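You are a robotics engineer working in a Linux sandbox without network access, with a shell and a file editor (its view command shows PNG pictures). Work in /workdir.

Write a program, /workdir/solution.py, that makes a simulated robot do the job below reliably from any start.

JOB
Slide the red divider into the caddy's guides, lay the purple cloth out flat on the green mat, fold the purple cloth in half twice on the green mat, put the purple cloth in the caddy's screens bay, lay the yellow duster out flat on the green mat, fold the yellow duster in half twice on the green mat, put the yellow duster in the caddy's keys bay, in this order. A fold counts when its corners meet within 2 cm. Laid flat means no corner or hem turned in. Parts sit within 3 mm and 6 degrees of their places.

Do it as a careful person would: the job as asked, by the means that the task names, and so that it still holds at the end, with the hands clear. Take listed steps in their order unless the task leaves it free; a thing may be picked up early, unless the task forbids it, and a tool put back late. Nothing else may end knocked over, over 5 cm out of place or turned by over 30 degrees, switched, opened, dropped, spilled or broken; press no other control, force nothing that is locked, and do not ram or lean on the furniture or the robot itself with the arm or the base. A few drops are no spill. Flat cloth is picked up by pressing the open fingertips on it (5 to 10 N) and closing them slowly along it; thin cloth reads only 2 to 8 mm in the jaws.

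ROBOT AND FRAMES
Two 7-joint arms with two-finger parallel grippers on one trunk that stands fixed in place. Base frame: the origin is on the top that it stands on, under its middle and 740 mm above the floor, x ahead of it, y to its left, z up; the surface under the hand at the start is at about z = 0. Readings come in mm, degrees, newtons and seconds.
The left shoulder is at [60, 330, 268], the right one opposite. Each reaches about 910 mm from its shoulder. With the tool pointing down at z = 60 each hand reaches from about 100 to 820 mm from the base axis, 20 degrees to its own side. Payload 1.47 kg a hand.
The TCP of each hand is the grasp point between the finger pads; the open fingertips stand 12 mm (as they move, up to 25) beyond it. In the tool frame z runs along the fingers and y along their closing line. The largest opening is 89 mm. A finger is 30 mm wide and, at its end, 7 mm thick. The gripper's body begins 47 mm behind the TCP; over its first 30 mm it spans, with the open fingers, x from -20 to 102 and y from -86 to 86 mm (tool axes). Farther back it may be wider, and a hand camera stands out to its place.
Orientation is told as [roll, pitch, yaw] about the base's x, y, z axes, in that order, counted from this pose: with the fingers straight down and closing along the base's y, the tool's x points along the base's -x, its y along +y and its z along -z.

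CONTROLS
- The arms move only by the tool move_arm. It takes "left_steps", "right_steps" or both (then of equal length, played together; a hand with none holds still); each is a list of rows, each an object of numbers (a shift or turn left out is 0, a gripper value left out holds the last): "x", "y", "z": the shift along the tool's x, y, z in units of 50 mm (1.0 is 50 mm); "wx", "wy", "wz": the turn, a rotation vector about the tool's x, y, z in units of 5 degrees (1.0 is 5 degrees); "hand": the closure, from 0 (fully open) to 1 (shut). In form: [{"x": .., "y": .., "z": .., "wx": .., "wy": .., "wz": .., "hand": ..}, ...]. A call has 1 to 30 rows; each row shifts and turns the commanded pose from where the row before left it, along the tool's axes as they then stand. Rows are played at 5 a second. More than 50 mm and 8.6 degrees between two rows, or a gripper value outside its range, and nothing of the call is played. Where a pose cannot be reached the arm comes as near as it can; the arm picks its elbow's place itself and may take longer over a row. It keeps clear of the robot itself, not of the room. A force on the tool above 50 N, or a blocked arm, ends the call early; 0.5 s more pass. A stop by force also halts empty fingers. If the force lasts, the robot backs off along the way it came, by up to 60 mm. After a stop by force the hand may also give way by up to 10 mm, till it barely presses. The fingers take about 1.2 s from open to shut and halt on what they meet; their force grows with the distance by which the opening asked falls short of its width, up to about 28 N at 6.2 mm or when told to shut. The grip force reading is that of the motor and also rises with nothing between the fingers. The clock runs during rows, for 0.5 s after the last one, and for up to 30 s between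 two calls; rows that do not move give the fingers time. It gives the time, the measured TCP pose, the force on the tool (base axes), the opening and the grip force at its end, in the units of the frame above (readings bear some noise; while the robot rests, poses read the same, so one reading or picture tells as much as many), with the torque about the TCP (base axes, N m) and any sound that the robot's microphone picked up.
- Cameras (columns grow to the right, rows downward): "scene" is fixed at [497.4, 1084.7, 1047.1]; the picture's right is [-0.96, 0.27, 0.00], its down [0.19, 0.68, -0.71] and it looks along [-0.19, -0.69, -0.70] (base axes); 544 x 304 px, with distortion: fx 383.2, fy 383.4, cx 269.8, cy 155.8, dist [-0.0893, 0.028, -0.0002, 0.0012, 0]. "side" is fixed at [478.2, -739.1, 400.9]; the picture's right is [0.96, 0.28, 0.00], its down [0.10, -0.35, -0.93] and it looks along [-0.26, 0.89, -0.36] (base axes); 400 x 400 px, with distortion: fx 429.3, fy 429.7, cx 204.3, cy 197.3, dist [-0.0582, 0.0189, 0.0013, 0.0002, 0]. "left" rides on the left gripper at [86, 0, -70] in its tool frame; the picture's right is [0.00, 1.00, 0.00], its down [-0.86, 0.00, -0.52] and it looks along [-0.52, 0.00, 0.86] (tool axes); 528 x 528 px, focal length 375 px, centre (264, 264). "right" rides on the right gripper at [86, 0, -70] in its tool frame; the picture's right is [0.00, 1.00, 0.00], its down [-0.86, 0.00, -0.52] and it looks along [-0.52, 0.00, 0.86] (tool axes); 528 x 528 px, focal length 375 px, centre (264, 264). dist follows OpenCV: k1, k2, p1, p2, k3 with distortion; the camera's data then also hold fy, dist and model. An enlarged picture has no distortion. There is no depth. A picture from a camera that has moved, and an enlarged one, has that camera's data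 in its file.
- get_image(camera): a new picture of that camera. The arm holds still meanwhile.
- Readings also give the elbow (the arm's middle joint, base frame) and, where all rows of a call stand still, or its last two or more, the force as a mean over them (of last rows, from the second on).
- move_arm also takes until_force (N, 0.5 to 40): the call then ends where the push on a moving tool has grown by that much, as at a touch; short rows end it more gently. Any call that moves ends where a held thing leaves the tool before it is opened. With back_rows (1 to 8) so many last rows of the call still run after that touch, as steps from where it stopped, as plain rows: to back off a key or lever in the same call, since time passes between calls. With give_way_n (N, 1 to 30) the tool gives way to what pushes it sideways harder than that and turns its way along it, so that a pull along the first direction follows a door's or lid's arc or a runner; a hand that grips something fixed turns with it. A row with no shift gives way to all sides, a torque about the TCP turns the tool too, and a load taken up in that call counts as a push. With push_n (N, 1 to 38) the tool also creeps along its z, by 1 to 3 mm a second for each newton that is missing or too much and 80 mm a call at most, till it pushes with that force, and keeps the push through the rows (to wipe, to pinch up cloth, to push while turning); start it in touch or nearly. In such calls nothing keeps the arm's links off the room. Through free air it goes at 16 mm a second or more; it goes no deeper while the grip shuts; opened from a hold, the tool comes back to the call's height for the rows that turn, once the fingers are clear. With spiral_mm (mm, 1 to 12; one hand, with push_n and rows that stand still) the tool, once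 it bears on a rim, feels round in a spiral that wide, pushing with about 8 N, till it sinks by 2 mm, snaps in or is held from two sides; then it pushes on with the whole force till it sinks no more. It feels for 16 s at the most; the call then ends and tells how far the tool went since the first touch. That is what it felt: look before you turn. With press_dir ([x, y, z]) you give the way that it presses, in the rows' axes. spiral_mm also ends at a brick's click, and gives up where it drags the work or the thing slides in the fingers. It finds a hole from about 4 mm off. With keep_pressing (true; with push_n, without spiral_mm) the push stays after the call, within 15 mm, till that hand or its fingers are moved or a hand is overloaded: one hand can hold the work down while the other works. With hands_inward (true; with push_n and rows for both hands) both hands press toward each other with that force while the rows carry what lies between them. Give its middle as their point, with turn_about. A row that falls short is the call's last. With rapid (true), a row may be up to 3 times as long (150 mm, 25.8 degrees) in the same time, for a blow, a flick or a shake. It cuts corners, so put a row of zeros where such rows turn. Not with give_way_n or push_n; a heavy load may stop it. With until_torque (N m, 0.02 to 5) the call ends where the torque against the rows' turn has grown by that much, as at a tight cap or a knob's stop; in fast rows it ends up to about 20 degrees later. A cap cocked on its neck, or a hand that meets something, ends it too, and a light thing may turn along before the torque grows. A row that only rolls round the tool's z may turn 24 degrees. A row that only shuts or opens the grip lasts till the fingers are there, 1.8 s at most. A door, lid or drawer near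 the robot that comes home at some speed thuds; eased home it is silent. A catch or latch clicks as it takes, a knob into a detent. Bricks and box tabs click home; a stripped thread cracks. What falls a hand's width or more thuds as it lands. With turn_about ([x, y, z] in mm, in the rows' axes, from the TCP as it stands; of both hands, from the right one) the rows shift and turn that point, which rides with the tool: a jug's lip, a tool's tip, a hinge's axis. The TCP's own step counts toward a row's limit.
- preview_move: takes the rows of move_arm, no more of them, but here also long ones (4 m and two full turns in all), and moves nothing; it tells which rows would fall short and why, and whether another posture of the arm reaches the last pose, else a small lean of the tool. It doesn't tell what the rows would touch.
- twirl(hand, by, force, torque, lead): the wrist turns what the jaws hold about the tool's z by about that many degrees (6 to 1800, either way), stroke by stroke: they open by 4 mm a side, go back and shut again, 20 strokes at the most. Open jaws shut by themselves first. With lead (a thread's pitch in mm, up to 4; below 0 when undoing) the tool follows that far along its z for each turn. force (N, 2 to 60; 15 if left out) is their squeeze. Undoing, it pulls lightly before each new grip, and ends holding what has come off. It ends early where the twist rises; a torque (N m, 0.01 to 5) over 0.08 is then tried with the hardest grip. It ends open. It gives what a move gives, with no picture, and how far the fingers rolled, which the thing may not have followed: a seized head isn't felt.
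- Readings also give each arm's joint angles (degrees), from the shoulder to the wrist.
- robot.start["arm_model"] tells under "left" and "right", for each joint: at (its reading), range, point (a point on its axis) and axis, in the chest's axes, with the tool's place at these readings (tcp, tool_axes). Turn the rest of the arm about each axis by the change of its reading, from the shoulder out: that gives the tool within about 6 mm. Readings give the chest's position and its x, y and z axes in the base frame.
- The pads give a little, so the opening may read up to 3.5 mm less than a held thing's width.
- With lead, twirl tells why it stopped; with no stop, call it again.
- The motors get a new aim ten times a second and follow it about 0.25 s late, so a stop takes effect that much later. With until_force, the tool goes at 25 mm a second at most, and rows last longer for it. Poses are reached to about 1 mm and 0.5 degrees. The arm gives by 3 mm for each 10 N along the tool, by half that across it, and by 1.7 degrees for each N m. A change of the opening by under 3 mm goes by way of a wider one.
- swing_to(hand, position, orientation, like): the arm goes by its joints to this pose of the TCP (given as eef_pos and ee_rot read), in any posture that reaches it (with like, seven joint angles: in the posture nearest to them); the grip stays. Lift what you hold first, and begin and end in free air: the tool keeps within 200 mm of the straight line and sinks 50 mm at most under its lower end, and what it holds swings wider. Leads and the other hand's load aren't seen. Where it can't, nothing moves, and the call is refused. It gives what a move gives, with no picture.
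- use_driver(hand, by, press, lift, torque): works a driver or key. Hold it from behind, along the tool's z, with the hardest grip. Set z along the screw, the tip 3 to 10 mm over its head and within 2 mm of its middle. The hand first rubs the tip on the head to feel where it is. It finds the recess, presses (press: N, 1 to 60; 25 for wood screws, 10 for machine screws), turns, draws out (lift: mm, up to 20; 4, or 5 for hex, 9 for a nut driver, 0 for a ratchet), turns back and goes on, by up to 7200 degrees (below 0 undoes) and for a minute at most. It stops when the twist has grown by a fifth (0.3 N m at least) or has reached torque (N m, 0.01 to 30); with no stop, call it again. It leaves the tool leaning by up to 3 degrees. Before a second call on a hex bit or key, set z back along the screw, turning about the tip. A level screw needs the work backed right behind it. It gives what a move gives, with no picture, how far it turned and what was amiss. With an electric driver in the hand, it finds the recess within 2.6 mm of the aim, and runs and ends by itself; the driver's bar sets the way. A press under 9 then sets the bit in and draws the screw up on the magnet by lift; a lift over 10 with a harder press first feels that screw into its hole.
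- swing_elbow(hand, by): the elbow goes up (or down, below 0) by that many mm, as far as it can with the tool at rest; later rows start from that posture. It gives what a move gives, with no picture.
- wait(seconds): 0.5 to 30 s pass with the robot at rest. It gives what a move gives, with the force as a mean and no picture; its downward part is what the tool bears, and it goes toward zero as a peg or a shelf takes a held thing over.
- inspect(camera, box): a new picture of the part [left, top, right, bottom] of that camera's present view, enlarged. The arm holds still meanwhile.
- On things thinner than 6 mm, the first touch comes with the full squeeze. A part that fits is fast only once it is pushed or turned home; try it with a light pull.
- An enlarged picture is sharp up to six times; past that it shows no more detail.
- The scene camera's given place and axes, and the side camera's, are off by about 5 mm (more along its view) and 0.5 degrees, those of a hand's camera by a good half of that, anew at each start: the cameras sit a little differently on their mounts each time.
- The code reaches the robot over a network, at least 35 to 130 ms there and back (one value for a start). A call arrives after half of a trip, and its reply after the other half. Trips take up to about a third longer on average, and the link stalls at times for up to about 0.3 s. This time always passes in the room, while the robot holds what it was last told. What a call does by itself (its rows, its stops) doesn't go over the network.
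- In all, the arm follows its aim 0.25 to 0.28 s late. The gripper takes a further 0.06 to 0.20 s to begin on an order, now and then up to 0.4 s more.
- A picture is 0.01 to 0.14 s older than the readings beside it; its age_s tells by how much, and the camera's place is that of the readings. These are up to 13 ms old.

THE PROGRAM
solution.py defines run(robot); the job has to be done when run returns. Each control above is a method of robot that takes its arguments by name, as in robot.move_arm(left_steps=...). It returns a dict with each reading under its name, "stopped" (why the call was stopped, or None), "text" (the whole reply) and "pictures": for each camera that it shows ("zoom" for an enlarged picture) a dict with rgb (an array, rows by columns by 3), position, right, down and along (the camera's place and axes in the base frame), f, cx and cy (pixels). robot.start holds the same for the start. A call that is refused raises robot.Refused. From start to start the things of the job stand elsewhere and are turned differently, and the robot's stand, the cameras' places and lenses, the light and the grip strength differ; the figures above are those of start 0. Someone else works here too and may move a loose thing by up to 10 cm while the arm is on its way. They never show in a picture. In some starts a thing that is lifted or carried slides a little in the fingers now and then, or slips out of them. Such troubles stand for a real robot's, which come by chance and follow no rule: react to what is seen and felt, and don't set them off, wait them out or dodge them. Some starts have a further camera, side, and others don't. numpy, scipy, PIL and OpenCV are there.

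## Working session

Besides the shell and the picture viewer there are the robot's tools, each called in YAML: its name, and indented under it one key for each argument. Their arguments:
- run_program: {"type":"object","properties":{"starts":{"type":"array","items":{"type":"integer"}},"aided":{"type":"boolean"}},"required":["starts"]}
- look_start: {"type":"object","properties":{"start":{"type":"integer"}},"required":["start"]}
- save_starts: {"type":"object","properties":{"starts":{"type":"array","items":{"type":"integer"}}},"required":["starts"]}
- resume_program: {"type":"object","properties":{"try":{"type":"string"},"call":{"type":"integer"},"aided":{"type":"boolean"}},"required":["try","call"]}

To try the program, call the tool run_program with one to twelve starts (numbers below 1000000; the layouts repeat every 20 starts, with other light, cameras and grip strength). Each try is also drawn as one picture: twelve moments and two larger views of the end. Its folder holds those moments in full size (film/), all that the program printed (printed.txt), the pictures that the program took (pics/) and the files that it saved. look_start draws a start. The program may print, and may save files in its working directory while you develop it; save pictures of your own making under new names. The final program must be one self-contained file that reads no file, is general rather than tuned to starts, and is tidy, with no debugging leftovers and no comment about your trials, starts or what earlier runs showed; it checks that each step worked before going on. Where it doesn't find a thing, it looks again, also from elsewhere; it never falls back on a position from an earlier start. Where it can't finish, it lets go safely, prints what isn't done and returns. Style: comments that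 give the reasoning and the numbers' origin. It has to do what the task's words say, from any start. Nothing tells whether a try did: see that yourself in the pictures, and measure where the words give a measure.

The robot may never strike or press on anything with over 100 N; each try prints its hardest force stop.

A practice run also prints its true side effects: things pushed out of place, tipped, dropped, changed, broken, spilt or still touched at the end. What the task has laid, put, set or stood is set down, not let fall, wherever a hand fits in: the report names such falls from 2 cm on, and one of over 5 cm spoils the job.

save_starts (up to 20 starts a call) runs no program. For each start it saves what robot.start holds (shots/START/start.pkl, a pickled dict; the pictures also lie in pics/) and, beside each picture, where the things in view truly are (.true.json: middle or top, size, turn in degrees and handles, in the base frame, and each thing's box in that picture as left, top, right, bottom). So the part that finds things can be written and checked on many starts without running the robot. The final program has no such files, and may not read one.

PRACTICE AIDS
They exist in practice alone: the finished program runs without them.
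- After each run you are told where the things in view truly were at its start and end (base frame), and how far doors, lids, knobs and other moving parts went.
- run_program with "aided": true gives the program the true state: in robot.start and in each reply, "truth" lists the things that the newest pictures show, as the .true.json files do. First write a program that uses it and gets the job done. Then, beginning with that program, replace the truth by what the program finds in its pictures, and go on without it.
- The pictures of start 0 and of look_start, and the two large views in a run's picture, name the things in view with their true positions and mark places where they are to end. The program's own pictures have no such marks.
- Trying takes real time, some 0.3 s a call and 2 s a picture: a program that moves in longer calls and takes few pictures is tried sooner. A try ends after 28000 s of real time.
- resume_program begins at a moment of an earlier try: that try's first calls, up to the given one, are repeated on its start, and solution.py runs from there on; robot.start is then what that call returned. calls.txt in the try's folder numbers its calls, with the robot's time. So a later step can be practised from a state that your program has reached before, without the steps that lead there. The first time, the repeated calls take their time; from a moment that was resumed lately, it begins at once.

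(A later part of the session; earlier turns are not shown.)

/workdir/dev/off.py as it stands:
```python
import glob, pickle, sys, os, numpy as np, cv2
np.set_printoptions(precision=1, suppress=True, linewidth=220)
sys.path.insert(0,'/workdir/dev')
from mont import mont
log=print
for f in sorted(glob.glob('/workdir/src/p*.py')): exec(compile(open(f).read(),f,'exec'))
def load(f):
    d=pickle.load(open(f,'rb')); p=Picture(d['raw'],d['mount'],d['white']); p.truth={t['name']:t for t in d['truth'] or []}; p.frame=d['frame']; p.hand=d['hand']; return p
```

```bash
cd /workdir && cat src/p2.py src/p4.py src/p7.py
```

```text
# ------------------------------------------------------------------- cameras

# Each colour as a score that is positive on it, from r = (R - G) / sum and
# b = (B - G) / sum with the table balanced to grey.  The limits lie half way
# between the table (0, 0) or the mat (-0.15, -0.05) and purple (0.06, 0.19),
# yellow (0.08, -0.24) or red (0.33, 0); second terms shut out wood and blue.
COLOURS = {
    "green": lambda r, b: np.minimum(-r - 0.07, 0.04 - b),
    "purple": lambda r, b: np.minimum(b + 0.3 * r - 0.08, r + 0.09),
    "yellow": lambda r, b: np.minimum(-b - 0.14, -b - 1.7 * r),
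    "red": lambda r, b: r - 0.12 - np.abs(b),
}


class Picture:
    """A picture with its camera; mount corrects the camera's place and axes."""

    def __init__(self, raw, mount=np.zeros(6), white=None):
        self.raw = raw
        rgb = cv2.GaussianBlur(raw["rgb"].astype(np.float32), (0, 0), 0.7)
        if white is None:
            pale = (rgb.min(2) > 0.7 * rgb.max(2)) & (rgb.min(2) > 60)
            white = np.median(rgb[pale], 0) if pale.any() else np.ones(3)
        self.white = white
        self.rgb = (rgb * white.mean() / white).astype(np.float32)
        self.centre = np.array([raw["cx"], raw["cy"]])
        self.remount(mount)

    def remount(self, mount):
        axes = np.array([self.raw[name] for name in ("right", "down", "along")]).T
        self.place = self.raw["position"] + axes @ mount[:3]
        self.axes = axes @ turned(mount[3:])

    def pixels(self, points):
        local = (points - self.place) @ self.axes
        return self.centre + self.raw["f"] * local[..., :2] / np.maximum(local[..., 2:], 1)

    def rays(self, pixels):
        return (pixels - self.centre) / self.raw["f"] @ self.axes.T[:2] + self.axes[:, 2]

    def on_level(self, pixels, z):
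        rays = self.rays(pixels)
        return self.place[:2] + rays[..., :2] * (z - self.place[2]) / np.minimum(rays[..., 2:], -1e-3)

    def margin(self, pixels):
        """How many pixels from the picture's border."""
        return np.minimum(pixels, self.rgb.shape[1::-1] - pixels).min(-1)

    def plan(self, rect, z, scale):
        """A level rectangle's brightness, with scale pixels a mm, and each pixel's place."""
        u, v = ((np.arange(n) - (n - 1) / 2) / scale for n in np.round(rect.size * scale).astype(int))
        places = rect.middle + np.dstack(np.meshgrid(u, v)) @ rect.axes
        pixels = self.pixels(np.dstack([places, np.full(places.shape[:2], z)])) - 0.5
        return cv2.remap(self.rgb.mean(2), pixels.astype(np.float32), None, cv2.INTER_LINEAR), places

    def score(self, colour):
        red, green, blue = cv2.split(self.rgb)
        total = red + green + blue + 20  # 20 keeps the grain of dark parts colourless
        return COLOURS[colour]((red - green) / total, (blue - green) / total)

    def blobs(self, colour, z, least):
        """Outlines, in fractions of pixels, of the patches of over least mm2, largest first."""
        score = self.score(colour)
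        slope = np.dstack(np.gradient(score)[::-1])
        mask = cv2.morphologyEx((score > 0).astype(np.uint8), cv2.MORPH_CLOSE, np.ones((3, 3)))
        found = []
        for contour in cv2.findContours(mask, cv2.RETR_EXTERNAL, cv2.CHAIN_APPROX_NONE)[0]:
            u, v = contour[:, 0].T
            to_edge = -slope[v, u] * (score[v, u] / ((slope[v, u] ** 2).sum(1) + 1e-9))[:, None]
            pixels = contour[:, 0] + 0.5 + np.clip(to_edge, -1, 1)
            places = self.on_level(pixels, z)
            in_reach = min(length(places.mean(0) - s) for s in SHOULDER.values()) < 680
            if in_reach and area(places) > least:
                found.append(pixels)
        return sorted(found, key=area, reverse=True)


class Eyes:
    """The two hand cameras."""

    def __init__(self, robot, arms):
        self.robot, self.arms = robot, arms
        self.mount = {hand: np.zeros(6) for hand in HANDS}
        self.white = dict.fromkeys(HANDS)

    def snap(self, hand, point=None, width=None):
        """A picture from where the hand is, enlarged to that width round a point if one is given."""
        if point is None:
            raw = self.robot.get_image(camera=hand)["pictures"][hand]
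        else:
            whole = self.robot.start["pictures"][hand]
            whole = FIRST_PICS[hand]  # DEV
            size = len(whole["rgb"])
            place, axes = self.arms.frame(hand)
            x, y, z = (point - place) @ axes - CAMERA_IN_TOOL
            scale = whole["f"] / (0.86 * z - 0.52 * x)  # 0.86, 0.52: the camera's tilt on the hand
            half = np.clip(scale * width / 2, size / 12, size / 2)
            middle = np.clip(size / 2 + scale * np.array([y, -0.86 * x - 0.52 * z]), half, size - half)
            box = [int(v) for v in (*middle - half, *middle + half)]
            raw = self.robot.inspect(camera=hand, box=box)["pictures"]["zoom"]
        keep(hand, raw, self)  # DEV
        return Picture(raw, self.mount[hand], self.white[hand])

    def go_to(self, hand, camera, yaw=None, pitch=19.0, gap=WIDE_OPEN):
        """Put the camera at a place.  At a pitch of 19 degrees the part of the
        picture that the fingers leave free is centred straight below it."""
        yaw = easy_yaw(hand, camera) if yaw is None else nearest(yaw, easy_yaw(hand, camera))
        lean = toward(yaw) * pitch
        self.arms.go({hand: Way(camera - tool_axes(yaw, lean) @ CAMERA_IN_TOOL, yaw, lean, gap)}, rest=2)

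    def look(self, hand, *view, **options):
        self.go_to(hand, *view, **options)
        return self.snap(hand)

    def calibrate(self, hand, spot):
        """Find the camera's true mount, as that for which the mat's edges seen from
        four sides fall on one rectangle.  Returns the rectangle."""
        turns = np.array([120, 40, -40, -120])
        if self.arms.yaw(hand) < easy_yaw(hand, spot):
            turns = -turns
        pictures = [self.look(hand, at(spot, height), easy_yaw(hand, spot) + turn, pitch)
                    for turn, pitch, height in zip(turns, (14, 34, 30, 12), (370, 290, 400, 330))]
        self.white[hand] = np.median([p.white / p.white.mean() for p in pictures], 0)
        pictures = [p for p in pictures if p.blobs("green", MAT_TOP, 30000)]
        if len(pictures) < 3:
            return None
        edges = [p.blobs("green", MAT_TOP, 30000)[0] for p in pictures]
        edges = [e[p.margin(e) > 4][::3] for p, e in zip(pictures, edges)]

        def places(mount):
            for picture in pictures:
                picture.remount(mount)
            return np.vstack([p.on_level(e, MAT_TOP) for p, e in zip(pictures, edges)])

        def misfit(x, used):
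            # The mount is known to within about 3 mm and 0.3 degrees.
            expected = x[:6] / [3, 3, 3, 0.3, 0.3, 0.3]
            return np.r_[Rect(x[6:8], x[8], x[9:]).outside(places(x[:6])[used]), expected]

        mat = Rect.around(places(np.zeros(6)))
        x = np.r_[np.zeros(6), mat.middle, mat.angle, mat.size]
        for limit in (12, 4, 1.5):  # sheds the edges of whatever hides a part of the mat
            used = np.abs(misfit(x, slice(None))[:-6]) < limit
            x = least_squares(misfit, x, args=(used,)).x
        self.mount[hand] = x[:6]
        log("CALIB", hand, np.round(x, 2).tolist(), used.mean(), misfit(x, used).std())  # DEV
        return Rect(x[6:8], x[8], x[9:]) if used.mean() > 0.5 else None


# ------------------------------------------------------------ seeing a cloth

# A place on a cloth's outline and the way into the cloth from there.
Edge = namedtuple("Edge", "place inward")


class Shape:
    """A cloth as seen from above."""

    def __init__(self, picture, pixels, z):
        self.picture, self.z = picture, z
        self.whole = picture.margin(pixels).min() > 2
        points = picture.on_level(pixels, z)
        if cv2.contourArea(points.astype(np.float32), True) < 0:
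            points = points[::-1]
        points = gaussian_filter1d(points, 1.0, axis=0, mode="wrap")
        points = np.vstack([points, points[:1]])
        way = np.r_[0, np.cumsum(np.linalg.norm(np.diff(points, axis=0), axis=1))]
        # Anticlockwise, a point for each mm.
        self.outline = np.stack([np.interp(np.arange(way[-1]), way, c) for c in points.T], 1)
        self.middle = self.outline.mean(0)
        self.cover = area(self.outline) / CLOTH_SIDE ** 2
        self.corners = self.fit_corners()

    def fit_corners(self):
        """Where the lines through the middle parts of the four sides meet, anticlockwise."""
        corners = Rect.around(self.outline).corners
        for _ in range(2):
            normals, offsets = [], []
            for a, b in zip(corners, np.roll(corners, -1, 0)):
                along, depth = ((self.outline - a) @ v / length(b - a) ** 2 for v in (b - a, perp(b - a)))
                side = self.outline[(np.abs(along - 0.5) < 0.36) & (depth < 0.2)]
                if len(side) < 20:
                    return corners
                line = cv2.fitLine(side.astype(np.float32), cv2.DIST_L1, 0, 0.01, 0.01)[:, 0]
                normals.append(perp(line[:2]))
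                offsets.append(normals[-1] @ line[2:])
            if max(abs(normals[i - 1] @ normals[i]) for i in range(4)) > 0.4:
                return corners
            corners = np.array([np.linalg.solve([normals[i - 1], normals[i]], [offsets[i - 1], offsets[i]])
                                for i in range(4)], float)
        return corners

    def sides(self):
        """The lengths of the sides; side i runs from corner i to the next."""
        return np.linalg.norm(np.roll(self.corners, -1, 0) - self.corners, axis=1)

    def missing(self):
        """How far the cloth stays short of each corner."""
        return cKDTree(self.outline).query(self.corners)[0]

    def crooked(self):
        """How far each hem strays from its line."""
        lines = np.linspace(self.corners, np.roll(self.corners, -1, 0), 41)[5:-5]
        return cKDTree(self.outline).query(lines)[0].max(0)

    def side_edge(self, i, share=0.5):
        """The point at that share of side i."""
        a, b = self.corners[i % 4], self.corners[(i + 1) % 4]
        return Edge(a + (b - a) * share, unit(perp(b - a)))

    def side_toward(self, direction):
        return int(np.argmax((self.corners + np.roll(self.corners, -1, 0)) @ direction))

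    def point(self, index):
        return self.outline[np.mod(index, len(self.outline))]

    def index(self, place):
        return int(np.argmin(np.linalg.norm(self.outline - place, axis=1)))

    def turns(self, reach):
        """By how much the outline turns at each point, taken over that reach to either side."""
        a, b = self.outline - np.roll(self.outline, reach, 0), np.roll(self.outline, -reach, 0) - self.outline
        return np.degrees(np.arctan2(a[:, 0] * b[:, 1] - a[:, 1] * b[:, 0], (a * b).sum(1)))

    def tips(self):
        """The indices at which the outline turns by over 35 degrees."""
        turns = (self.turns(8) + self.turns(20)) / 2
        return np.flatnonzero((turns == maximum_filter1d(turns, 31, mode="wrap")) & (turns > 35))

    def cornerlike(self, tip):
        """The cloth's own corners stand far out and are square at any reach (78 degrees, with blur)."""
        return length(self.point(tip) - self.middle) - sum(abs(self.turns(reach)[tip] - 78) for reach in (8, 16, 24))

    def hem(self, tip, way, inset):
        """The edge at that inset from a tip, going anticlockwise (way 1) or clockwise (-1)."""
        edge = self.point(tip + way * np.arange(6, 38))
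        inward, middle = way * unit(perp(edge[-1] - edge[0])), self.point(tip + way * inset)
        return Edge(middle + inward * ((edge - middle) @ inward).min(), inward)

    def bulge(self, first, count):
        """How far a stretch of the outline strays from its chord."""
        points = self.point(first + np.sign(count) * np.arange(abs(count) + 1)) - self.point(first)
        return np.abs(points @ unit(perp(points[-1]))).max()

    def straight(self, tip, way):
        """How far the outline runs straight from a tip."""
        return next((count for count in range(20, 140, 4) if self.bulge(tip, way * count) > 7), 140) - 8

    def bare_sides(self):
        """The stretches (flaw, first tip, last tip) that look like a whole side between square corners."""
        found = []
        for first, last in itertools.permutations(self.tips(), 2):
            chord, count = self.point(last) - self.point(first), (last - first) % len(self.outline)
            if abs(length(chord) - CLOTH_SIDE + 8) < 28 and count < 1.15 * CLOTH_SIDE:
                skew = max(abs((self.point(tip + way * reach) - self.point(tip)) @ unit(chord))
                           for tip, way in ((first, -1), (last, 1)) for reach in (20, 45))
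                found.append((self.bulge(first, count) + skew + abs(length(chord) - CLOTH_SIDE + 4) / 2, first, last))
        log("BARE", [(round(f), self.point(a).round().tolist(), self.point(b).round().tolist()) for f, a, b in found])  # DEV
        return [side for side in found if side[0] < 42]


# -------------------------------------------------------------------- the job

def run(robot):
    bench = Bench(robot)
    steps = [("find the green mat", bench.find_mat),
             ("slide the red divider into the guides", lambda: Divider(bench).fit()),
             ("spread, fold and stow the purple cloth", lambda: Cloth(bench, "purple", "purple cloth").put_away(-1)),
             ("spread, fold and stow the yellow duster", lambda: Cloth(bench, "yellow", "yellow duster").put_away(1))]
    try:
        while steps:
            steps[0][1]()
            log("DONE", steps[0][0])  # DEV
            del steps[0]
    except (Unfinished, robot.Refused) as reason:
        print(f"Not done: {'; '.join(name for name, _ in steps)} ({reason})")
    bench.park(*HANDS)
```

```bash
cd /workdir && cat src/p5.py dev/wrap.py dev/d5.py dev/d4.py; cat dev/build.sh dev/mkres.sh dev/sum.py dev/l.py
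```

```text
# ------------------------------------------------------------- the workplace

class Bench:
    """What all steps share: the arms, the cameras and where the mat and caddy are."""

    def __init__(self, robot):
        self.arms = Arms(robot)
        self.eyes = Eyes(robot, self.arms)
        self.mat = self.caddy = self.stand = None

    def park(self, *hands):
        """Take hands up and to their own sides, out of the other's way and view."""
        paths = {}
        for hand in hands:
            now = self.arms.place(hand)
            spot = at(SHOULDER[hand] + (290, 190), 260)
            if length(now - spot) > 15:
                paths[hand] = [Way(z=max(now[2], 130)), Way(spot, easy_yaw(hand, spot), UPRIGHT)]
        if paths:
            self.arms.go(paths)

    def scan(self, first, gap=WIDE_OPEN, hands=HANDS):
        """Pictures of the table: of one spot first, then of all of it, from two directions."""
        spots = [np.array([x, y], float) for x in (300, 460) for y in (-330, -90, 190, 480)]
        for turn in (0, 70):
            for spot in [first] + sorted(spots, key=lambda s: length(s - first)):
                hand = "left" if spot[1] > 90 else "right"
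                if hand in hands:
                    self.park(OTHER[hand])
                    yield self.eyes.look(hand, at(spot, 430), easy_yaw(hand, spot) + turn, gap=gap)

    def sightings(self, colour, least, spot):
        """Places to look for a thing: where it is expected, then wherever a scan shows its colour."""
        yield spot
        for picture in self.scan(spot):
            for pixels in picture.blobs(colour, 15, least)[:1]:
                yield picture.on_level(pixels, 15).mean(0)

    @staticmethod
    def reaches(hand, spot):
        return NEAREST_REACH < length(spot - SHOULDER[hand]) < 700

    def hand_for(self, spot):
        """The hand to work at a spot, with the other one parked."""
        hand = "left" if spot[1] > 0 and self.reaches("left", spot) or not self.reaches("right", spot) else "right"
        self.park(OTHER[hand])
        return hand

    def bay(self, end):
        """The half of the caddy at one end: -1 for SCREENS, 1 for KEYS."""
        return Rect(self.caddy.middle + end * CADDY_SIZE[0] / 4 * self.caddy.axes[0], self.caddy.angle, CADDY_SIZE / (2, 1))

    def room(self, spots):
        """How far spots are from the caddy's walls, the divider and the divider's stand."""
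        walls = self.caddy.outside(spots)
        divider = self.caddy._replace(size=CADDY_SIZE * (0, 1)).outside(spots)
        return np.min([np.abs(walls), divider, self.stand.outside(spots)], 0)

    def free(self, spot):
        return self.room(spot) > 28

    def free_spot(self, shape):
        """Where to take a cloth whose edges are all too near to something."""
        spots = (shape.middle + np.linspace(0, 0.8, 5)[:, None, None] * (shape.outline[::10] - shape.middle)).reshape(-1, 2)
        spot = spots[np.argmax(self.room(spots))]
        if self.room(spot) < 40:
            raise Unfinished("there is no room for the fingers at the cloth")
        return Edge(spot + 14 * self.mat.axes[1], -self.mat.axes[1])

    def glimpse(self, colour, least, otherwise):
        """Where the pictures of the start show a colour, as a first spot to look at."""
        for camera in ("left", "right", "scene", "side"):
            if camera in self.arms.robot.start["pictures"]:
                picture = Picture(self.arms.robot.start["pictures"][camera])
                for pixels in picture.blobs(colour, 15, least)[:1]:
                    return picture.on_level(pixels, 15).mean(0)
        return np.array(otherwise, float)

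    def find_mat(self):
        for picture in self.scan(self.glimpse("green", 60000, (350, 100))):
            for pixels in picture.blobs("green", MAT_TOP, 50000)[:1]:
                spot, seen = Rect.around(picture.on_level(pixels, MAT_TOP)).middle, []
                for hand in HANDS:
                    self.park(OTHER[hand])
                    seen.append(self.eyes.calibrate(hand, spot))
                if all(seen):
                    self.mat = Rect(seen[0].middle, nearest(seen[0].angle, 0, 90), seen[0].size)
                    return
        raise Unfinished("the green mat is not to be seen")

    def find_caddy(self, spot):
        """Find the empty caddy by its labels, then exactly by its guides.  The right hand keeps its grip."""
        for picture in self.scan(spot, None, ["right"]):
            rough = caddy_by_labels(picture)
            if rough is None:
                continue
            self.eyes.go_to("right", at(rough.middle, 260), nearest(rough.angle, -150, 180), gap=None)
            ends = []
            for outward in (rough.angle + 90, rough.angle - 90):
                near = rough.middle + toward(outward) * GUIDE_SPAN / 2
                ends.append(guide_near(self.eyes.snap("right", at(near, GUIDE_TOP), 70), near, outward))
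            if all(end is not None for end in ends) and abs(length(ends[0] - ends[1]) - GUIDE_SPAN) < 3:
                self.caddy = Rect(np.mean(ends, 0), heading(ends[0] - ends[1]) - 90, CADDY_SIZE)
                log("CADDY", self.caddy)  # DEV
                return True
        return False

    def track_caddy(self):
        """Find the caddy again by the divider in it, since a cloth may cover a label."""
        for picture in itertools.chain([self.eyes.snap("right")], self.scan(self.caddy.middle, None, ["right"])):
            for pixels in picture.blobs("red", 30, 600)[:1]:
                rough = Rect.around(picture.on_level(pixels, 30))
                pose = fit_divider([picture], [standing(self.caddy.middle, self.caddy.angle + 90),
                                               standing(rough.middle, rough.angle)], (0, 1, 5))
                if pose:
                    self.caddy = Rect(pose[0][:2], nearest(heading(pose[1][:, 1]), self.caddy.angle, 180), CADDY_SIZE)
                    return True
        return False


# ---------------------------------------------------------------- the divider

class Divider:
    """Takes the divider by its tab and slides it into the guides."""

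    HAND = "right"
    GRIP = 52.0  # TCP over the lower edge: the pads still cover the tab if it slides a little
    CARRY = CADDY_RIM + GRIP + 22  # clear of the rim even then

    def __init__(self, bench):
        self.bench, self.arms, self.eyes = bench, bench.arms, bench.eyes

    def find(self, spot):
        """The divider's pose from three views, and the first of them, which is from high above."""
        for place in self.bench.sightings("red", 600, spot):
            self.bench.park(OTHER[self.HAND])
            views = [self.eyes.look(self.HAND, at(place, 400))]
            for pixels in views[0].blobs("red", 30, 600)[:1]:
                rough = Rect.around(views[0].on_level(pixels, 30))
                yaw = nearest(rough.angle, easy_yaw(self.HAND, rough.middle), 180)
                views += [self.eyes.look(self.HAND, at(rough.middle + rough.axes[1] * aside, 270), yaw)
                          for aside in (-70, 70)]
                guess = [standing(rough.middle, rough.angle)]
                pose = fit_divider(views, guess, (0, 1, 2, 4, 5)) or fit_divider(views, guess)
                tlog("red divider")  # DEV
                if pose:
                    return *pose, views[0]
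        raise Unfinished("the red divider is not to be seen")

    @staticmethod
    def seated(place, axes, caddy):
        """Beside the ribs it would be 7 mm off the middle, on top of them 40 mm too high."""
        return (length(place[:2] - caddy.middle) < 3.5 and abs(place[2] - CADDY_FLOOR) < 5
                and abs(axes[:2, 0] @ caddy.axes[1]) > np.cos(np.radians(2.2)))

    def held(self):
        return 8 < self.arms.gap(self.HAND) < 15

    def let_go(self):
        self.arms.go({self.HAND: [Way(gap=40), Way(z=150)]})

    def pick(self, place, axes):
        hand, arms = self.HAND, self.arms
        yaw, lean = yaw_and_lean(axes @ TOOL_DOWN)
        yaw = nearest(yaw, easy_yaw(hand, place), 180)
        grip = place + axes[:, 2] * self.GRIP
        arms.go({hand: Way(grip + 60 * axes[:, 2], yaw, lean if length(lean) > 3 else UPRIGHT, 40)}, rest=2)
        # It may have been moved while the hand was on its way.
        picture = self.eyes.snap(hand)
        blobs = picture.blobs("red", 30, 300)
        if not blobs or np.percentile(np.abs(off_divider(picture, blobs[0], place, axes)), 95) > 3:
            return False
        if arms.go({hand: Way(grip)}, step=10, until_force=6):
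            arms.go({hand: Way(gap=0)}, rest=1)
            if self.held():
                arms.go({hand: [Way(z=max(self.CARRY, grip[2] + 20)), Way(lean=UPRIGHT)]}, step=12)
        if not self.held():
            self.let_go()
        return self.held()

    def sight(self):
        """Carry it to the caddy.  Returns the hand's spot and yaw that put it over the slots, or None.
        The camera is straight over one end of the plate; with the plate a little to one side,
        the same picture shows that end and its guide, so the camera's own errors cancel."""
        hand, arms, bench = self.HAND, self.arms, self.bench
        for _ in range(3):
            caddy = bench.caddy
            yaw = nearest(caddy.angle + 90, easy_yaw(hand, caddy.middle), 180)
            outward = -toward(yaw)
            arms.go({hand: Way(at(caddy.middle + 13 * perp(outward), self.CARRY), yaw, UPRIGHT)}, step=20, rest=2)
            if not self.held():
                break
            near = caddy.middle + outward * GUIDE_SPAN / 2
            picture = self.eyes.snap(hand, at(near + 7 * perp(outward), GUIDE_TOP), 80)
            tlog("red divider")  # DEV
            guide = guide_near(picture, near, heading(outward))
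            levels = self.CARRY - self.GRIP + np.array([0, DIVIDER_PLATE[1, 2]])
            blobs = picture.blobs("red", levels[1], 30)
            labels = caddy_by_labels(self.eyes.snap(hand)) or caddy
            if blobs and guide is not None and length(guide - near) < 5 and abs(nearest(labels.angle - caddy.angle, 0)) < 1.5:
                # The outline is partly the upper edge's and partly the lower one's, so the plate
                # is what it covers on both levels.  Blur makes it 0.4 mm too long.
                edges = [picture.on_level(blobs[0], z) @ np.array([outward, perp(outward)]).T for z in levels]
                edges = [edge[edge[:, 0] > edge[:, 0].max() - 6] for edge in edges]
                low, high = np.max([e.min(0) for e in edges], 0), np.min([e.max(0) for e in edges], 0)
                end = outward * (high[0] - 0.4) + perp(outward) * (low[1] + high[1]) / 2
                now = arms.measured(hand)
                reach = turned([0, 0, yaw - now[3]])[:2, :2] @ (end - now[:2])
                log("SIGHT", guide + outward * (DIVIDER_PLATE[1, 0] - GUIDE_SPAN) / 2 - reach, reach)  # DEV
                return guide + outward * (DIVIDER_PLATE[1, 0] - GUIDE_SPAN) / 2 - reach, yaw
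            if not bench.find_caddy(caddy.middle):
                break
        return None

    def insert(self):
        """Lower it into the guides.  They leave 1 mm of play, so if it meets a rib or the rim it is
        tried again, swung a little about the end that was sighted or shifted along its length."""
        hand, arms = self.HAND, self.arms
        home = Way(z=CADDY_FLOOR + self.GRIP - 5)
        for stray in (1.0, 1.0, 1.8):
            aim = self.sight()
            if aim is None:
                break
            spot, yaw = aim
            for swing, along in stray * np.array([(0, 0), (0, -1.1), (0, 1.1), (0.5, 0), (-0.5, 0)]):
                arms.settle(hand, spot + toward(yaw + swing) * (GUIDE_SPAN / 2 + along) - toward(yaw) * GUIDE_SPAN / 2, yaw + swing)
                arms.go({hand: home}, step=4, until_force=3)
                height = arms.place(hand)[2]
                log("PROBE", swing, along, height - self.GRIP)  # DEV
                if height - self.GRIP < GUIDE_TOP - 12:
                    # Both ends are in; the guides lead it the rest of the way.
                    arms.go({hand: home}, step=2, until_force=6)
                    return True
                arms.go({hand: Way(z=height + 5)})
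            arms.go({hand: Way(z=self.CARRY)})
        return False

    def fit(self):
        bench, arms = self.bench, self.arms
        spot = bench.glimpse("red", 600, bench.mat.middle - (0, 250))
        if not bench.find_caddy(spot - (0, 100)):
            raise Unfinished("the caddy and its guides are not to be seen")
        for _ in range(6):
            place, axes, view = self.find(spot)
            bench.stand = bench.stand or Rect(place[:2], heading(axes[:, 0]), STAND_SIZE)
            caddy = caddy_by_labels(view) or bench.caddy
            if self.seated(place, axes, caddy):
                bench.caddy = caddy
                return
            spot = place[:2]
            if not self.pick(place, axes):
                continue
            taken = Way(arms.place(self.HAND), arms.yaw(self.HAND), UPRIGHT)
            if not self.insert() and self.held():
                # Put it back, to take it anew.
                arms.go({self.HAND: taken}, step=20)
                arms.settle(self.HAND, spot, taken.yaw)
                arms.go({self.HAND: Way(z=self.GRIP)}, step=4, until_force=4)
            self.let_go()
            spot = arms.place(self.HAND)[:2]
        raise Unfinished("the divider does not sit in the guides")


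# ---- DEV wrapper
import time, pickle, builtins
np.set_printoptions(precision=1, suppress=True, linewidth=220)
_log = open("log.txt", "w"); _T0 = time.time(); _n = [0]; LAST = {}; CALLS = [0]
FIRST_PICS = {}
def log(*a):
    builtins.print(*[("%.1f" % x if isinstance(x, float) and abs(x) > 2 else "%.2f" % x if isinstance(x, float) else x) for x in a], file=_log); _log.flush()
def print(*a): log("PRINT", *a)
def log_move(A, steps, goals, options):
    r = A.reply
    log("  mv#%d" % CALLS[0], len(next(iter(steps.values()))), "t=%.1f T=%d" % (r["t"], time.time() - _T0), *["%s %s e%s F%s o%s" % (h[0], A.measured(h), A.measured(h)[:3] - goals[h][:3], np.array(r.get(h + "_mean force", r[h + "_contact_force"])), r[h + "_opening"]) for h in goals], options or "", ("STOP " + r["stopped"][:150]) if r["stopped"] else "", *[(k, v) for k, v in r.items() if "short" in k or "sound" in k or "heard" in k])
def keep(hand, raw, eyes):
    pickle.dump(dict(hand=hand, raw=raw, mount=eyes.mount[hand], white=eyes.white[hand], truth=LAST.get("truth"), frame=eyes.arms.frame(hand)), open("k%03d.pkl" % CALLS[0], "wb"))
def truth(name):
    return LAST.get("all", {}).get(name)
def tlog(name):
    t = next((x for x in LAST.get("truth") or [] if x["name"].startswith(name)), None)
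    if t and "own_corners" in t: log("   TRUTH k%03d" % CALLS[0], np.array(t["own_corners"]).astype(int).tolist(), "open", t["lies_open"], "top", t["top_z"])
    elif t: log("   TRUTH k%03d" % CALLS[0], t["centre"], t["yaw"], t.get("tilt"))
    return t
class Proxy:
    def __init__(self, robot):
        self._r = robot; self.start = dict(robot.start); self.Refused = robot.Refused; self._note(robot.start)
        self.start["pictures"] = dict(self.start["pictures"])
        self.resumed = robot.start.get("t", 1) > 0
        if "t" not in self.start: self.start = dict(robot.wait(seconds=0.5), pictures={})
        for h in HANDS:
            if h not in self.start["pictures"]: self.start["pictures"][h] = self.get_image(camera=h)["pictures"][h]
            FIRST_PICS[h] = self.start["pictures"][h]
    def _note(self, r):
        if r.get("truth") and r.get("pictures"):
            LAST["truth"] = r["truth"]; LAST.setdefault("all", {}).update({x["name"]: x for x in r["truth"]})
    def __getattr__(self, name):
        def call(**kw):
            r = getattr(self._r, name)(**kw); CALLS[0] += 1; self._note(r); return r
        return call
LAYOUT = [[342.8, 519.5],[428.2, 476.9],[342.8, 509.7],[392.3, 506.8],[375.0, 519.6],[385.7, 511.6],[422.2, 481.9],[372.7, 483.8],[454.0, 471.3],[418.1, 439.2],[309.3, 476.6],[396.0, 482.5],[354.7, 452.3],[372.1, 516.8],[299.9, 387.1],[368.6, 491.9],[364.2, 527.2],[388.9, 509.4],[394.5, 505.0],[387.1, 510.8]]
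def layout(robot):
    return int(np.argmin(np.linalg.norm(np.array(LAYOUT) - robot.start["left_eef_pos"][:2], axis=1)))
job = run
def run(robot):
    import traceback
    try: dev_run(Proxy(robot))
    except Exception: log("EXC", traceback.format_exc())
    log("END real", time.time() - _T0)
def dev_run(robot):
    n = layout(robot)
    o = dict(lean0=(0., -12.)[n % 2], share=(0.5, 0.6, 0.68)[n % 3])
    OPT.update(o, tries=6); log("OPT", *o.values())
    job(robot)
def close_up(B, C, spot, note, hand="left"):
    B.eyes.go_to(hand, at(spot + [-30, 0], 200), -180)
    B.eyes.snap(hand, at(spot, 5), 120); log("NOTE", note); return np.array(tlog(C.colour)["own_corners"])
def dev_run(robot):
    B = resumed(robot, 0, 0); A = B.arms
    OPT.update(force=10, tilt=1.0)
    C = Cloth(B, "purple", "purple")
    s = C.find(C.home)
    i = s.side_toward(C.left); k = s.corners[i]; n = s.corner_tip(i).inward; v = k + 25 * n
    a, b = unit(s.corners[(i + 1) % 4] - k), unit(s.corners[i - 1] - k)
    close_up(B, C, v, "start")
    # spread across the ridge
    for d in (40, 18):
        yaw = jaws_along(perp(n), -200)
        A.go({"left": C.approach("left", k + n * d, yaw, UPRIGHT, 4)}); A.go({"left": fingertips(k + n * d, 7, yaw, rows=3)})
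        A.go({"left": [Way(rows=6)] + [Way(gap=g) for g in range(8, 56, 4)]}, push_n=6); A.go({"left": Way(z=100)})
        close_up(B, C, v, "across")
    C.iron(k + 12 * a, b, 55); close_up(B, C, v, "hem a")
    C.iron(k + 12 * b, a, 55); close_up(B, C, v, "hem b")
    s = C.find(C.home)
#!/bin/bash
cd /workdir; cat src/p*.py dev/wrap.py dev/$1.py > solution.py; python3 -c "import ast;ast.parse(open('solution.py').read())"; date
python3 dev/lint.py
#!/bin/bash
# mkres.sh RUN body.py  -> solution.py with that run's calibration
cd /workdir
python3 - $1 > dev/dr.py <<'P'
import sys,re
t=open('/workdir/runs/'+sys.argv[1]+'/log.txt').read()
print("MOUNT =",{h:eval(l)[:6] for h,l in re.findall(r"CALIB (\w+) (\[.*?\])",t)})
P
cat dev/res.py dev/$2.py >> dev/dr.py; dev/build.sh dr
import sys,glob,re,numpy as np,itertools
def spread(c):
    c=np.array(c,float); return max(np.linalg.norm(a-b) for a,b in itertools.combinations(c,2))
def pairs(c):
    c=np.array(c,float); d=lambda i,j:np.linalg.norm(c[i]-c[j])
    return min(max(d(0,1),d(2,3)),max(d(0,3),d(1,2)))
for d in sorted(glob.glob('/workdir/runs/%s_*'%sys.argv[1]),key=lambda d:int(d.split('start')[1])):
    out=[];c=None
    for l in open(d+'/log.txt'):
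        l=l.strip()
        m=re.match(r"TRUTH k\d+ (\[\[.*\]\])",l)
        if m: c=eval(m.group(1))
        elif l.startswith('PROBE'): out.append('p')
        elif l.startswith('CADDY'): out.append('C')
        elif l.startswith('SIGHT'): out.append('s')
        elif l.startswith('divider fit'): out.append('f'+l.split()[2].strip('[],')) if float(l.split()[2].strip('[],'))<0.45 else 0
        elif l.startswith('DRAG'): out.append('D')
        elif l.startswith('SPAN'): out.append('S%d'%float(l.split()[1]))
        elif l.startswith('IRON'): out.append('i')
        elif l.startswith('SHIFT'): out.append('sh')
        elif l.startswith('TAKE'):
            g=eval(l[l.index('{'):])
            if min(g.values())<=0.7: out.append('x')
        elif l.startswith('FLAT'): out.append('FLAT')
        elif l.startswith('FOLD1'): out.append('F1:%d'%(pairs(c) if c else -1))
        elif l.startswith('FOLD2'): out.append('F2:%d'%(spread(c) if c else -1))
        elif l.startswith('STOWED'): out.append('ST:%d'%(spread(c) if c else -1))
        elif l.startswith('PEEK1'): out.append('(%d)'%(pairs(c) if c else -1))
        elif l.startswith('PEEK2') or l.startswith('HANG'): out.append('(%d)'%(spread(c) if c else -1))
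        elif l.startswith('OPT'): out.append(l[4:])
        elif l.startswith('LEFT'): out.append('LEFT')
        elif l.startswith('AGAIN'): out.append('AGAIN')
        elif l.startswith('NOTE'): out.append(l[5:])
        elif l.startswith('DONE') and 'mat' not in l: out.append('|')
        elif l.startswith('PRINT'): out.append(l[l.index('('):])
        elif l.startswith('EXC'): out.append('EXC')
        elif 'Error' in l: out.append(l[:100])
        elif l.startswith('END'): out.append('T%d'%float(l.split()[2]))
        elif 'STOP' in l and 'by as much' not in l: out.append('!'+l.split()[0][2:])
    print(d.split('start')[1],' '.join(out))
import sys,re
# l.py run a b : compact log between calls a and b
a,b=int(sys.argv[2]),int(sys.argv[3]); n=0
for l in open('/workdir/runs/%s/log.txt'%sys.argv[1]):
    m=re.search(r'mv#(\d+)',l)
    if m: n=int(m.group(1))
    if a<=n<=b and 'preview' not in l:
        l=re.sub(r' t=\S+ T=\d+','',l.strip()); l=re.sub(r'\s+',' ',l); l=re.sub(r'np\.\w+|array','',l); l=re.sub(r'\. ',' ',l).replace('[ ','[').replace('stopped in ','').replace('(the readings are from after the stop)','').replace('; the commanded pose is now the measured one','').replace('the force on the tool passed its limit at','')
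        if len(sys.argv)<5: l=re.sub(r' e\[.*?\]','',l); l=re.sub(r'(?<![o\d])(\d+)\.\d\b',r'\1',l)
        print(l[:230])
```

```bash
cd /workdir && python3 dev/sum.py 034; grep -nE "TRUTH|TRAIL|DRAG|SPAN|TAKE|STOP" runs/034_start21/log.txt | sed -n 1,40p | cut -c1-260
```

```text
21 0.00 0.60 C s p | D S311 S165 D S261 !#119 S142 !#121 D S277 !#154 S182 D S335 S202 D S182 D S334 S180 (the purple cloth does not lie flat) T1126
22 -12.0 0.50 C s p p | D S326 S173 D S325 S191 D S197 D S169 !#178 S140 !#180 D S251 D S289 S203 (the purple cloth does not lie flat) T1092
23 0.00 0.60 C s p | D S310 D S335 S193 D S258 D S307 D S303 S172 D S315 (the purple cloth does not lie flat) T940
24 -12.0 0.68 C s p | D S297 S150 D S335 S199 D S234 D S272 S188 D S280 S208 S208 (the purple cloth does not lie flat) T933
25 -12.0 0.68 C f0.36 s p | D S312 S149 (the purple cloth is not to be seen) T379
31:   TRUTH k037 [203.0, -25.0, 34.0] -8.0 0
37:   TRUTH k044 [317.0, -162.0, 97.0] 90.0 0
45:  mv#49 18 t=92.8 T=57 r [ 328.6 -166.1   59.5  -89.7    0.    -0.4] e[-1.1 -1.3  8.5] F[-0.5  0.  -0.9] o11.8 {'until_force': 3} STOP stopped in row 18 (right hand): the force on the tool changed by as much as was asked; the commanded pose now lies on the 
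47:  mv#50 5 t=94.0 T=58 r [ 329.  -166.    58.7  -89.8   -0.1    0.1] e[0.4 0.1 7.7] F[-0.1  0.1 -0.5] o11.8 {'until_force': 6} STOP stopped in row 3 (right hand): the force on the tool changed by as much as was asked; the commanded pose now lies on the row's
53:   TRUTH k057 [329.0, -166.0, 33.0] 90.0 0
59:   TRUTH k060 [[263, 506, 1], [242, 410, 1], [242, 420, 2], [193, 580, 1]] open 0.21 top 54.0
61:DRAG Edge(place=array([203.1, 587.1]), inward=array([ 0.7, -0.8])) -138.8 26.0
67:TAKE 26.0 {'left': 1.8}
71:   TRUTH k069 [[347, 143, 3], [517, 153, 8], [365, 112, 3], [261, 306, 26]] open 0.47 top 33.0
73:TRAIL (Edge(place=array([506.6, 150.8]), inward=array([0.1, 1. ])), np.float64(-185.15847524224074), -1)
79:TAKE 36.0 {'right': 2.2}
81:  mv#76 13 t=146.8 T=145 l [350.6 324.2 322.9 -99.7   0.1   0.2] e[ -1.2 -11.    0.4] F[-0.4 -2.3  0.6] o1.8 r [ 350.     7.7  319.  -224.9    0.1   -0.4] e[-2.3 12.5  0.4] F[ 1.4  2.6 -0.6] o2.2 {'until_force': 2} STOP stopped in row 11 (left hand): the fo
82:SPAN 311.5 1.80 2.2
86:   TRUTH k080 [[320, 200, 3], [477, 35, 21], [379, 141, 8], [474, 329, 23]] open 0.52 top 23.0
88:TRAIL (Edge(place=array([329.8, 207.5]), inward=array([ 0.7, -0.7])), np.float64(42.63718358815649), -1)
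94:TAKE 36.0 {'right': 2.1}
97:  mv#88 28 t=178.5 T=208 l [ 349.5  251.4  321.8 -100.4   -0.5    0.7] e[ -2.3 -83.8   0. ] F[ 1.3 -7.8  0.4] o1.8 r [ 343.5   81.1  321.4 -178.4    0.1   -1.4] e[-8.8 85.9  0.8] F[ 0.4  7.9 -0.7] o2.1 {'until_force': 2} STOP stopped in row 2 (left hand): t
98:SPAN 165.4 1.80 2.1
103:   TRUTH k093 [[228, 80, 12], [445, 119, 3], [484, 228, 3], [239, 198, 20]] open 0.65 top 36.0
105:DRAG Edge(place=array([456.3,  56.9]), inward=array([-0.1,  1. ])) -174.1 36.0
111:TAKE 36.0 {'left': 5.2}
115:   TRUTH k102 [[349, 148, 11], [282, 298, 32], [375, 280, 3], [352, 72, 3]] open 0.32 top 32.0
117:TRAIL (Edge(place=array([364.9,  85.7]), inward=array([-1. , -0.1])), np.float64(-263.94149409652846), 1)
123:TAKE 36.0 {'right': 5.0}
125:  mv#109 20 t=232.1 T=315 l [350.9 299.9 317.1 -99.5  -0.1  -0.1] e[ -0.9 -35.3  -0.9] F[ 0.5 -1.7 -0.5] o2.8 r [ 350.9   33.6  320.1 -225.5   -0.1    0.3] e[-1.4 38.4  0.2] F[0.3 1.6 0.3] o5.2 {'until_force': 2} STOP stopped in row 9 (left hand): the forc
126:SPAN 261.3 2.8 5.2
130:   TRUTH k113 [[432, 132, 10], [500, 290, 30], [438, 260, 5], [465, 46, 9]] open 0.21 top 33.0
132:TRAIL (Edge(place=array([436.1, 167.1]), inward=array([ 0.7, -0.7])), np.float64(38.89062968554265), -1)
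138:TAKE 36.0 {'right': 3.2}
139:  mv#119 30 t=260.4 T=398 l [393.5 260.5 327.3 -94.8   6.4   1.5] e[41.6 14.8  7.3] F[-1.4 -5.1  0.2] o2.8 r [ 339.6  122.4  324.4 -114.2   -7.5   -1.9] e[-12.5  37.7   4.4] F[0.9 5.8 0. ] o2.8  STOP stopped in row 25 (right hand): the force on the tool pa
140:  mv#120 30 t=261.5 T=401 l [393.2 260.4 327.2 -94.7   6.3   1.4] e[ 41.4 -74.8  -0.1] F[-0.2 -4.8 -1.2] o2.8 r [ 340.   122.5  325.4 -114.1   -7.5   -1.9] e[-12.3 127.3   1. ] F[-0.3  5.   0. ] o2.8 {'until_force': 2} STOP stopped in row 3 (left hand): th
141:SPAN 142.8 2.8 2.8
142:  mv#121 23 t=263.3 T=408 l [472.2 239.6 309.8 -93.2   8.9   0.2] e[216.3  17.2 273.8] F[-1.1 -1.7 -1.2] o2.8 r [ 395.9  125.2  302.2 -138.2  -10.4   -0.2] e[139.8  45.6 266.2] F[1.5 2.5 0.4] o2.8  STOP stopped in row 6 (left hand): the force on the tool p
143:  mv#122 30 t=265.3 T=413 l [456.1 236.2 288.5 -93.6   8.5  -0. ] e[200.2  13.8 252.5] F[ 0.9 -0.5 -0.6] o2.8 r [ 378.9  125.   281.1 -139.6  -11.1   -0.2] e[122.8  45.4 245.1] F[-1.6  0.5  1.3] o2.8 {'until_force': 8} STOP stopped in row 7 (left hand): th
147:   TRUTH k126 [[349, 129, 3], [443, 220, 4], [381, 174, 5], [303, 56, 15]] open 0.23 top 51.0
149:DRAG Edge(place=array([303.6,  47.8]), inward=array([0.8, 0.6])) -63.2 36.0
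155:TAKE 36.0 {'left': 2.9}
159:   TRUTH k135 [[320, 202, 3], [420, 76, 21], [366, 139, 3], [277, 327, 20]] open 0.49 top 40.0
161:TRAIL (Edge(place=array([413. ,  71.2]), inward=array([0., 1.])), np.float64(-180.58612853768147), -1)
167:TAKE 36.0 {'right': 2.3}
```

```bash
cd /workdir && cat dev/stages.py; cat tmp/z.py; cat dev/res.py; ls runs/034_start21 | head -60
```

```text
exec(open('/workdir/dev/off.py').read())
import re
def ortho(p, c=(345,185), half=200, s=0.5, z=3):
    n=int(2*half*s); u=(np.arange(n)+.5)/s-half
    Y,X=np.meshgrid(c[1]-u,c[0]-u)
    uv=p.pixels(np.dstack([X,Y,np.full_like(X,z)])).astype(np.float32)-.5
    im=cv2.remap(np.ascontiguousarray(p.raw["rgb"][:,:,::-1]),uv[...,0],uv[...,1],cv2.INTER_LINEAR)
    im=cv2.convertScaleAbs(im,alpha=min(1.8,235/np.percentile(im,99)))
    for t in p.truth.values():
        for i,k in enumerate(t.get("own_corners",[])):
            u,v=int((c[1]-k[1]+half)*s),int((c[0]-k[0]+half)*s)
            cv2.circle(im,(u,v),2,(0,0,255),-1); cv2.putText(im,"%d"%i,(u+3,v),0,0.35,(255,255,255),1)
    return im
if __name__=="__main__":
    s=float(sys.argv[1]); cols=int(sys.argv[2]); ims=[];L=[]
    for d in sys.argv[3:]:
        d,_,sl=d.partition(':')
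        txt=open(d+'/log.txt').read()
        ks=re.findall(r"SHAPE (k\d+)",txt) or re.findall(r"TRUTH (k\d+).*\nSHAPE",txt)
        if sl: ks=eval("ks[%s]"%sl)
        for k in ks:
            p=load(d+'/'+k+'.pkl'); c=p.place[:2] if abs(p.place[1]-185)>150 else (345,185)
            ims.append(ortho(p,c,s=s)); L.append(d.split('start')[1]+' '+k)
        while len(ims)%cols and not os.environ.get('PACK'): ims.append(ims[0]*0); L.append('')
    cv2.imwrite('/workdir/tmp/m.png',mont(ims,cols,None,L))
import sys; sys.path.insert(0,'/workdir/dev')
from stages import *
d='/workdir/runs/'+sys.argv[1]; ims=[];L=[]
for a in sys.argv[4:]:
    k,x,y=a.split(','); ims.append(ortho(load(d+'/k%03d.pkl'%int(k)),(float(x),float(y)),float(sys.argv[2]),float(sys.argv[3]))); L.append(k)
cv2.imwrite('/workdir/tmp/m.png',mont(ims,4,None,L))
def resumed(robot, run, k):
    d = {}
    import glob
    B = Bench(robot); B.mat = Rect(np.array([320., 190]), 0., np.array([336., 336]))
    B.caddy = Rect(np.array([330., -165]), 0., CADDY_SIZE); B.stand = Rect(np.array([270., -27]), 0., np.array([120., 44]))
    for h in HANDS: B.eyes.mount[h] = np.array(MOUNT[h])
    return B
calls.txt
film
film.png
k003.pkl
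k005.pkl
k007.pkl
k009.pkl
k011.pkl
k014.pkl
k016.pkl
k018.pkl
k020.pkl
k022.pkl
k024.pkl
k025.pkl
k027.pkl
k030.pkl
k033.pkl
k035.pkl
k037.pkl
k039.pkl
k044.pkl
k045.pkl
k053.pkl
k055.pkl
k057.pkl
k060.pkl
k069.pkl
k080.pkl
k093.pkl
k102.pkl
k113.pkl
k126.pkl
k135.pkl
k146.pkl
k159.pkl
k161.pkl
k170.pkl
k181.pkl
k193.pkl
k202.pkl
k213.pkl
k217.pkl
k219.pkl
k228.pkl
k239.pkl
log.txt
pics
printed.txt
solution.py
```

```bash
cd /workdir && python3 tmp/z.py 034_start21 190 1.0 60,249,497 69,380,200 80,390,190 93,350,170 && cp tmp/m.png tmp/m1.png
```

```text
(no output)
```

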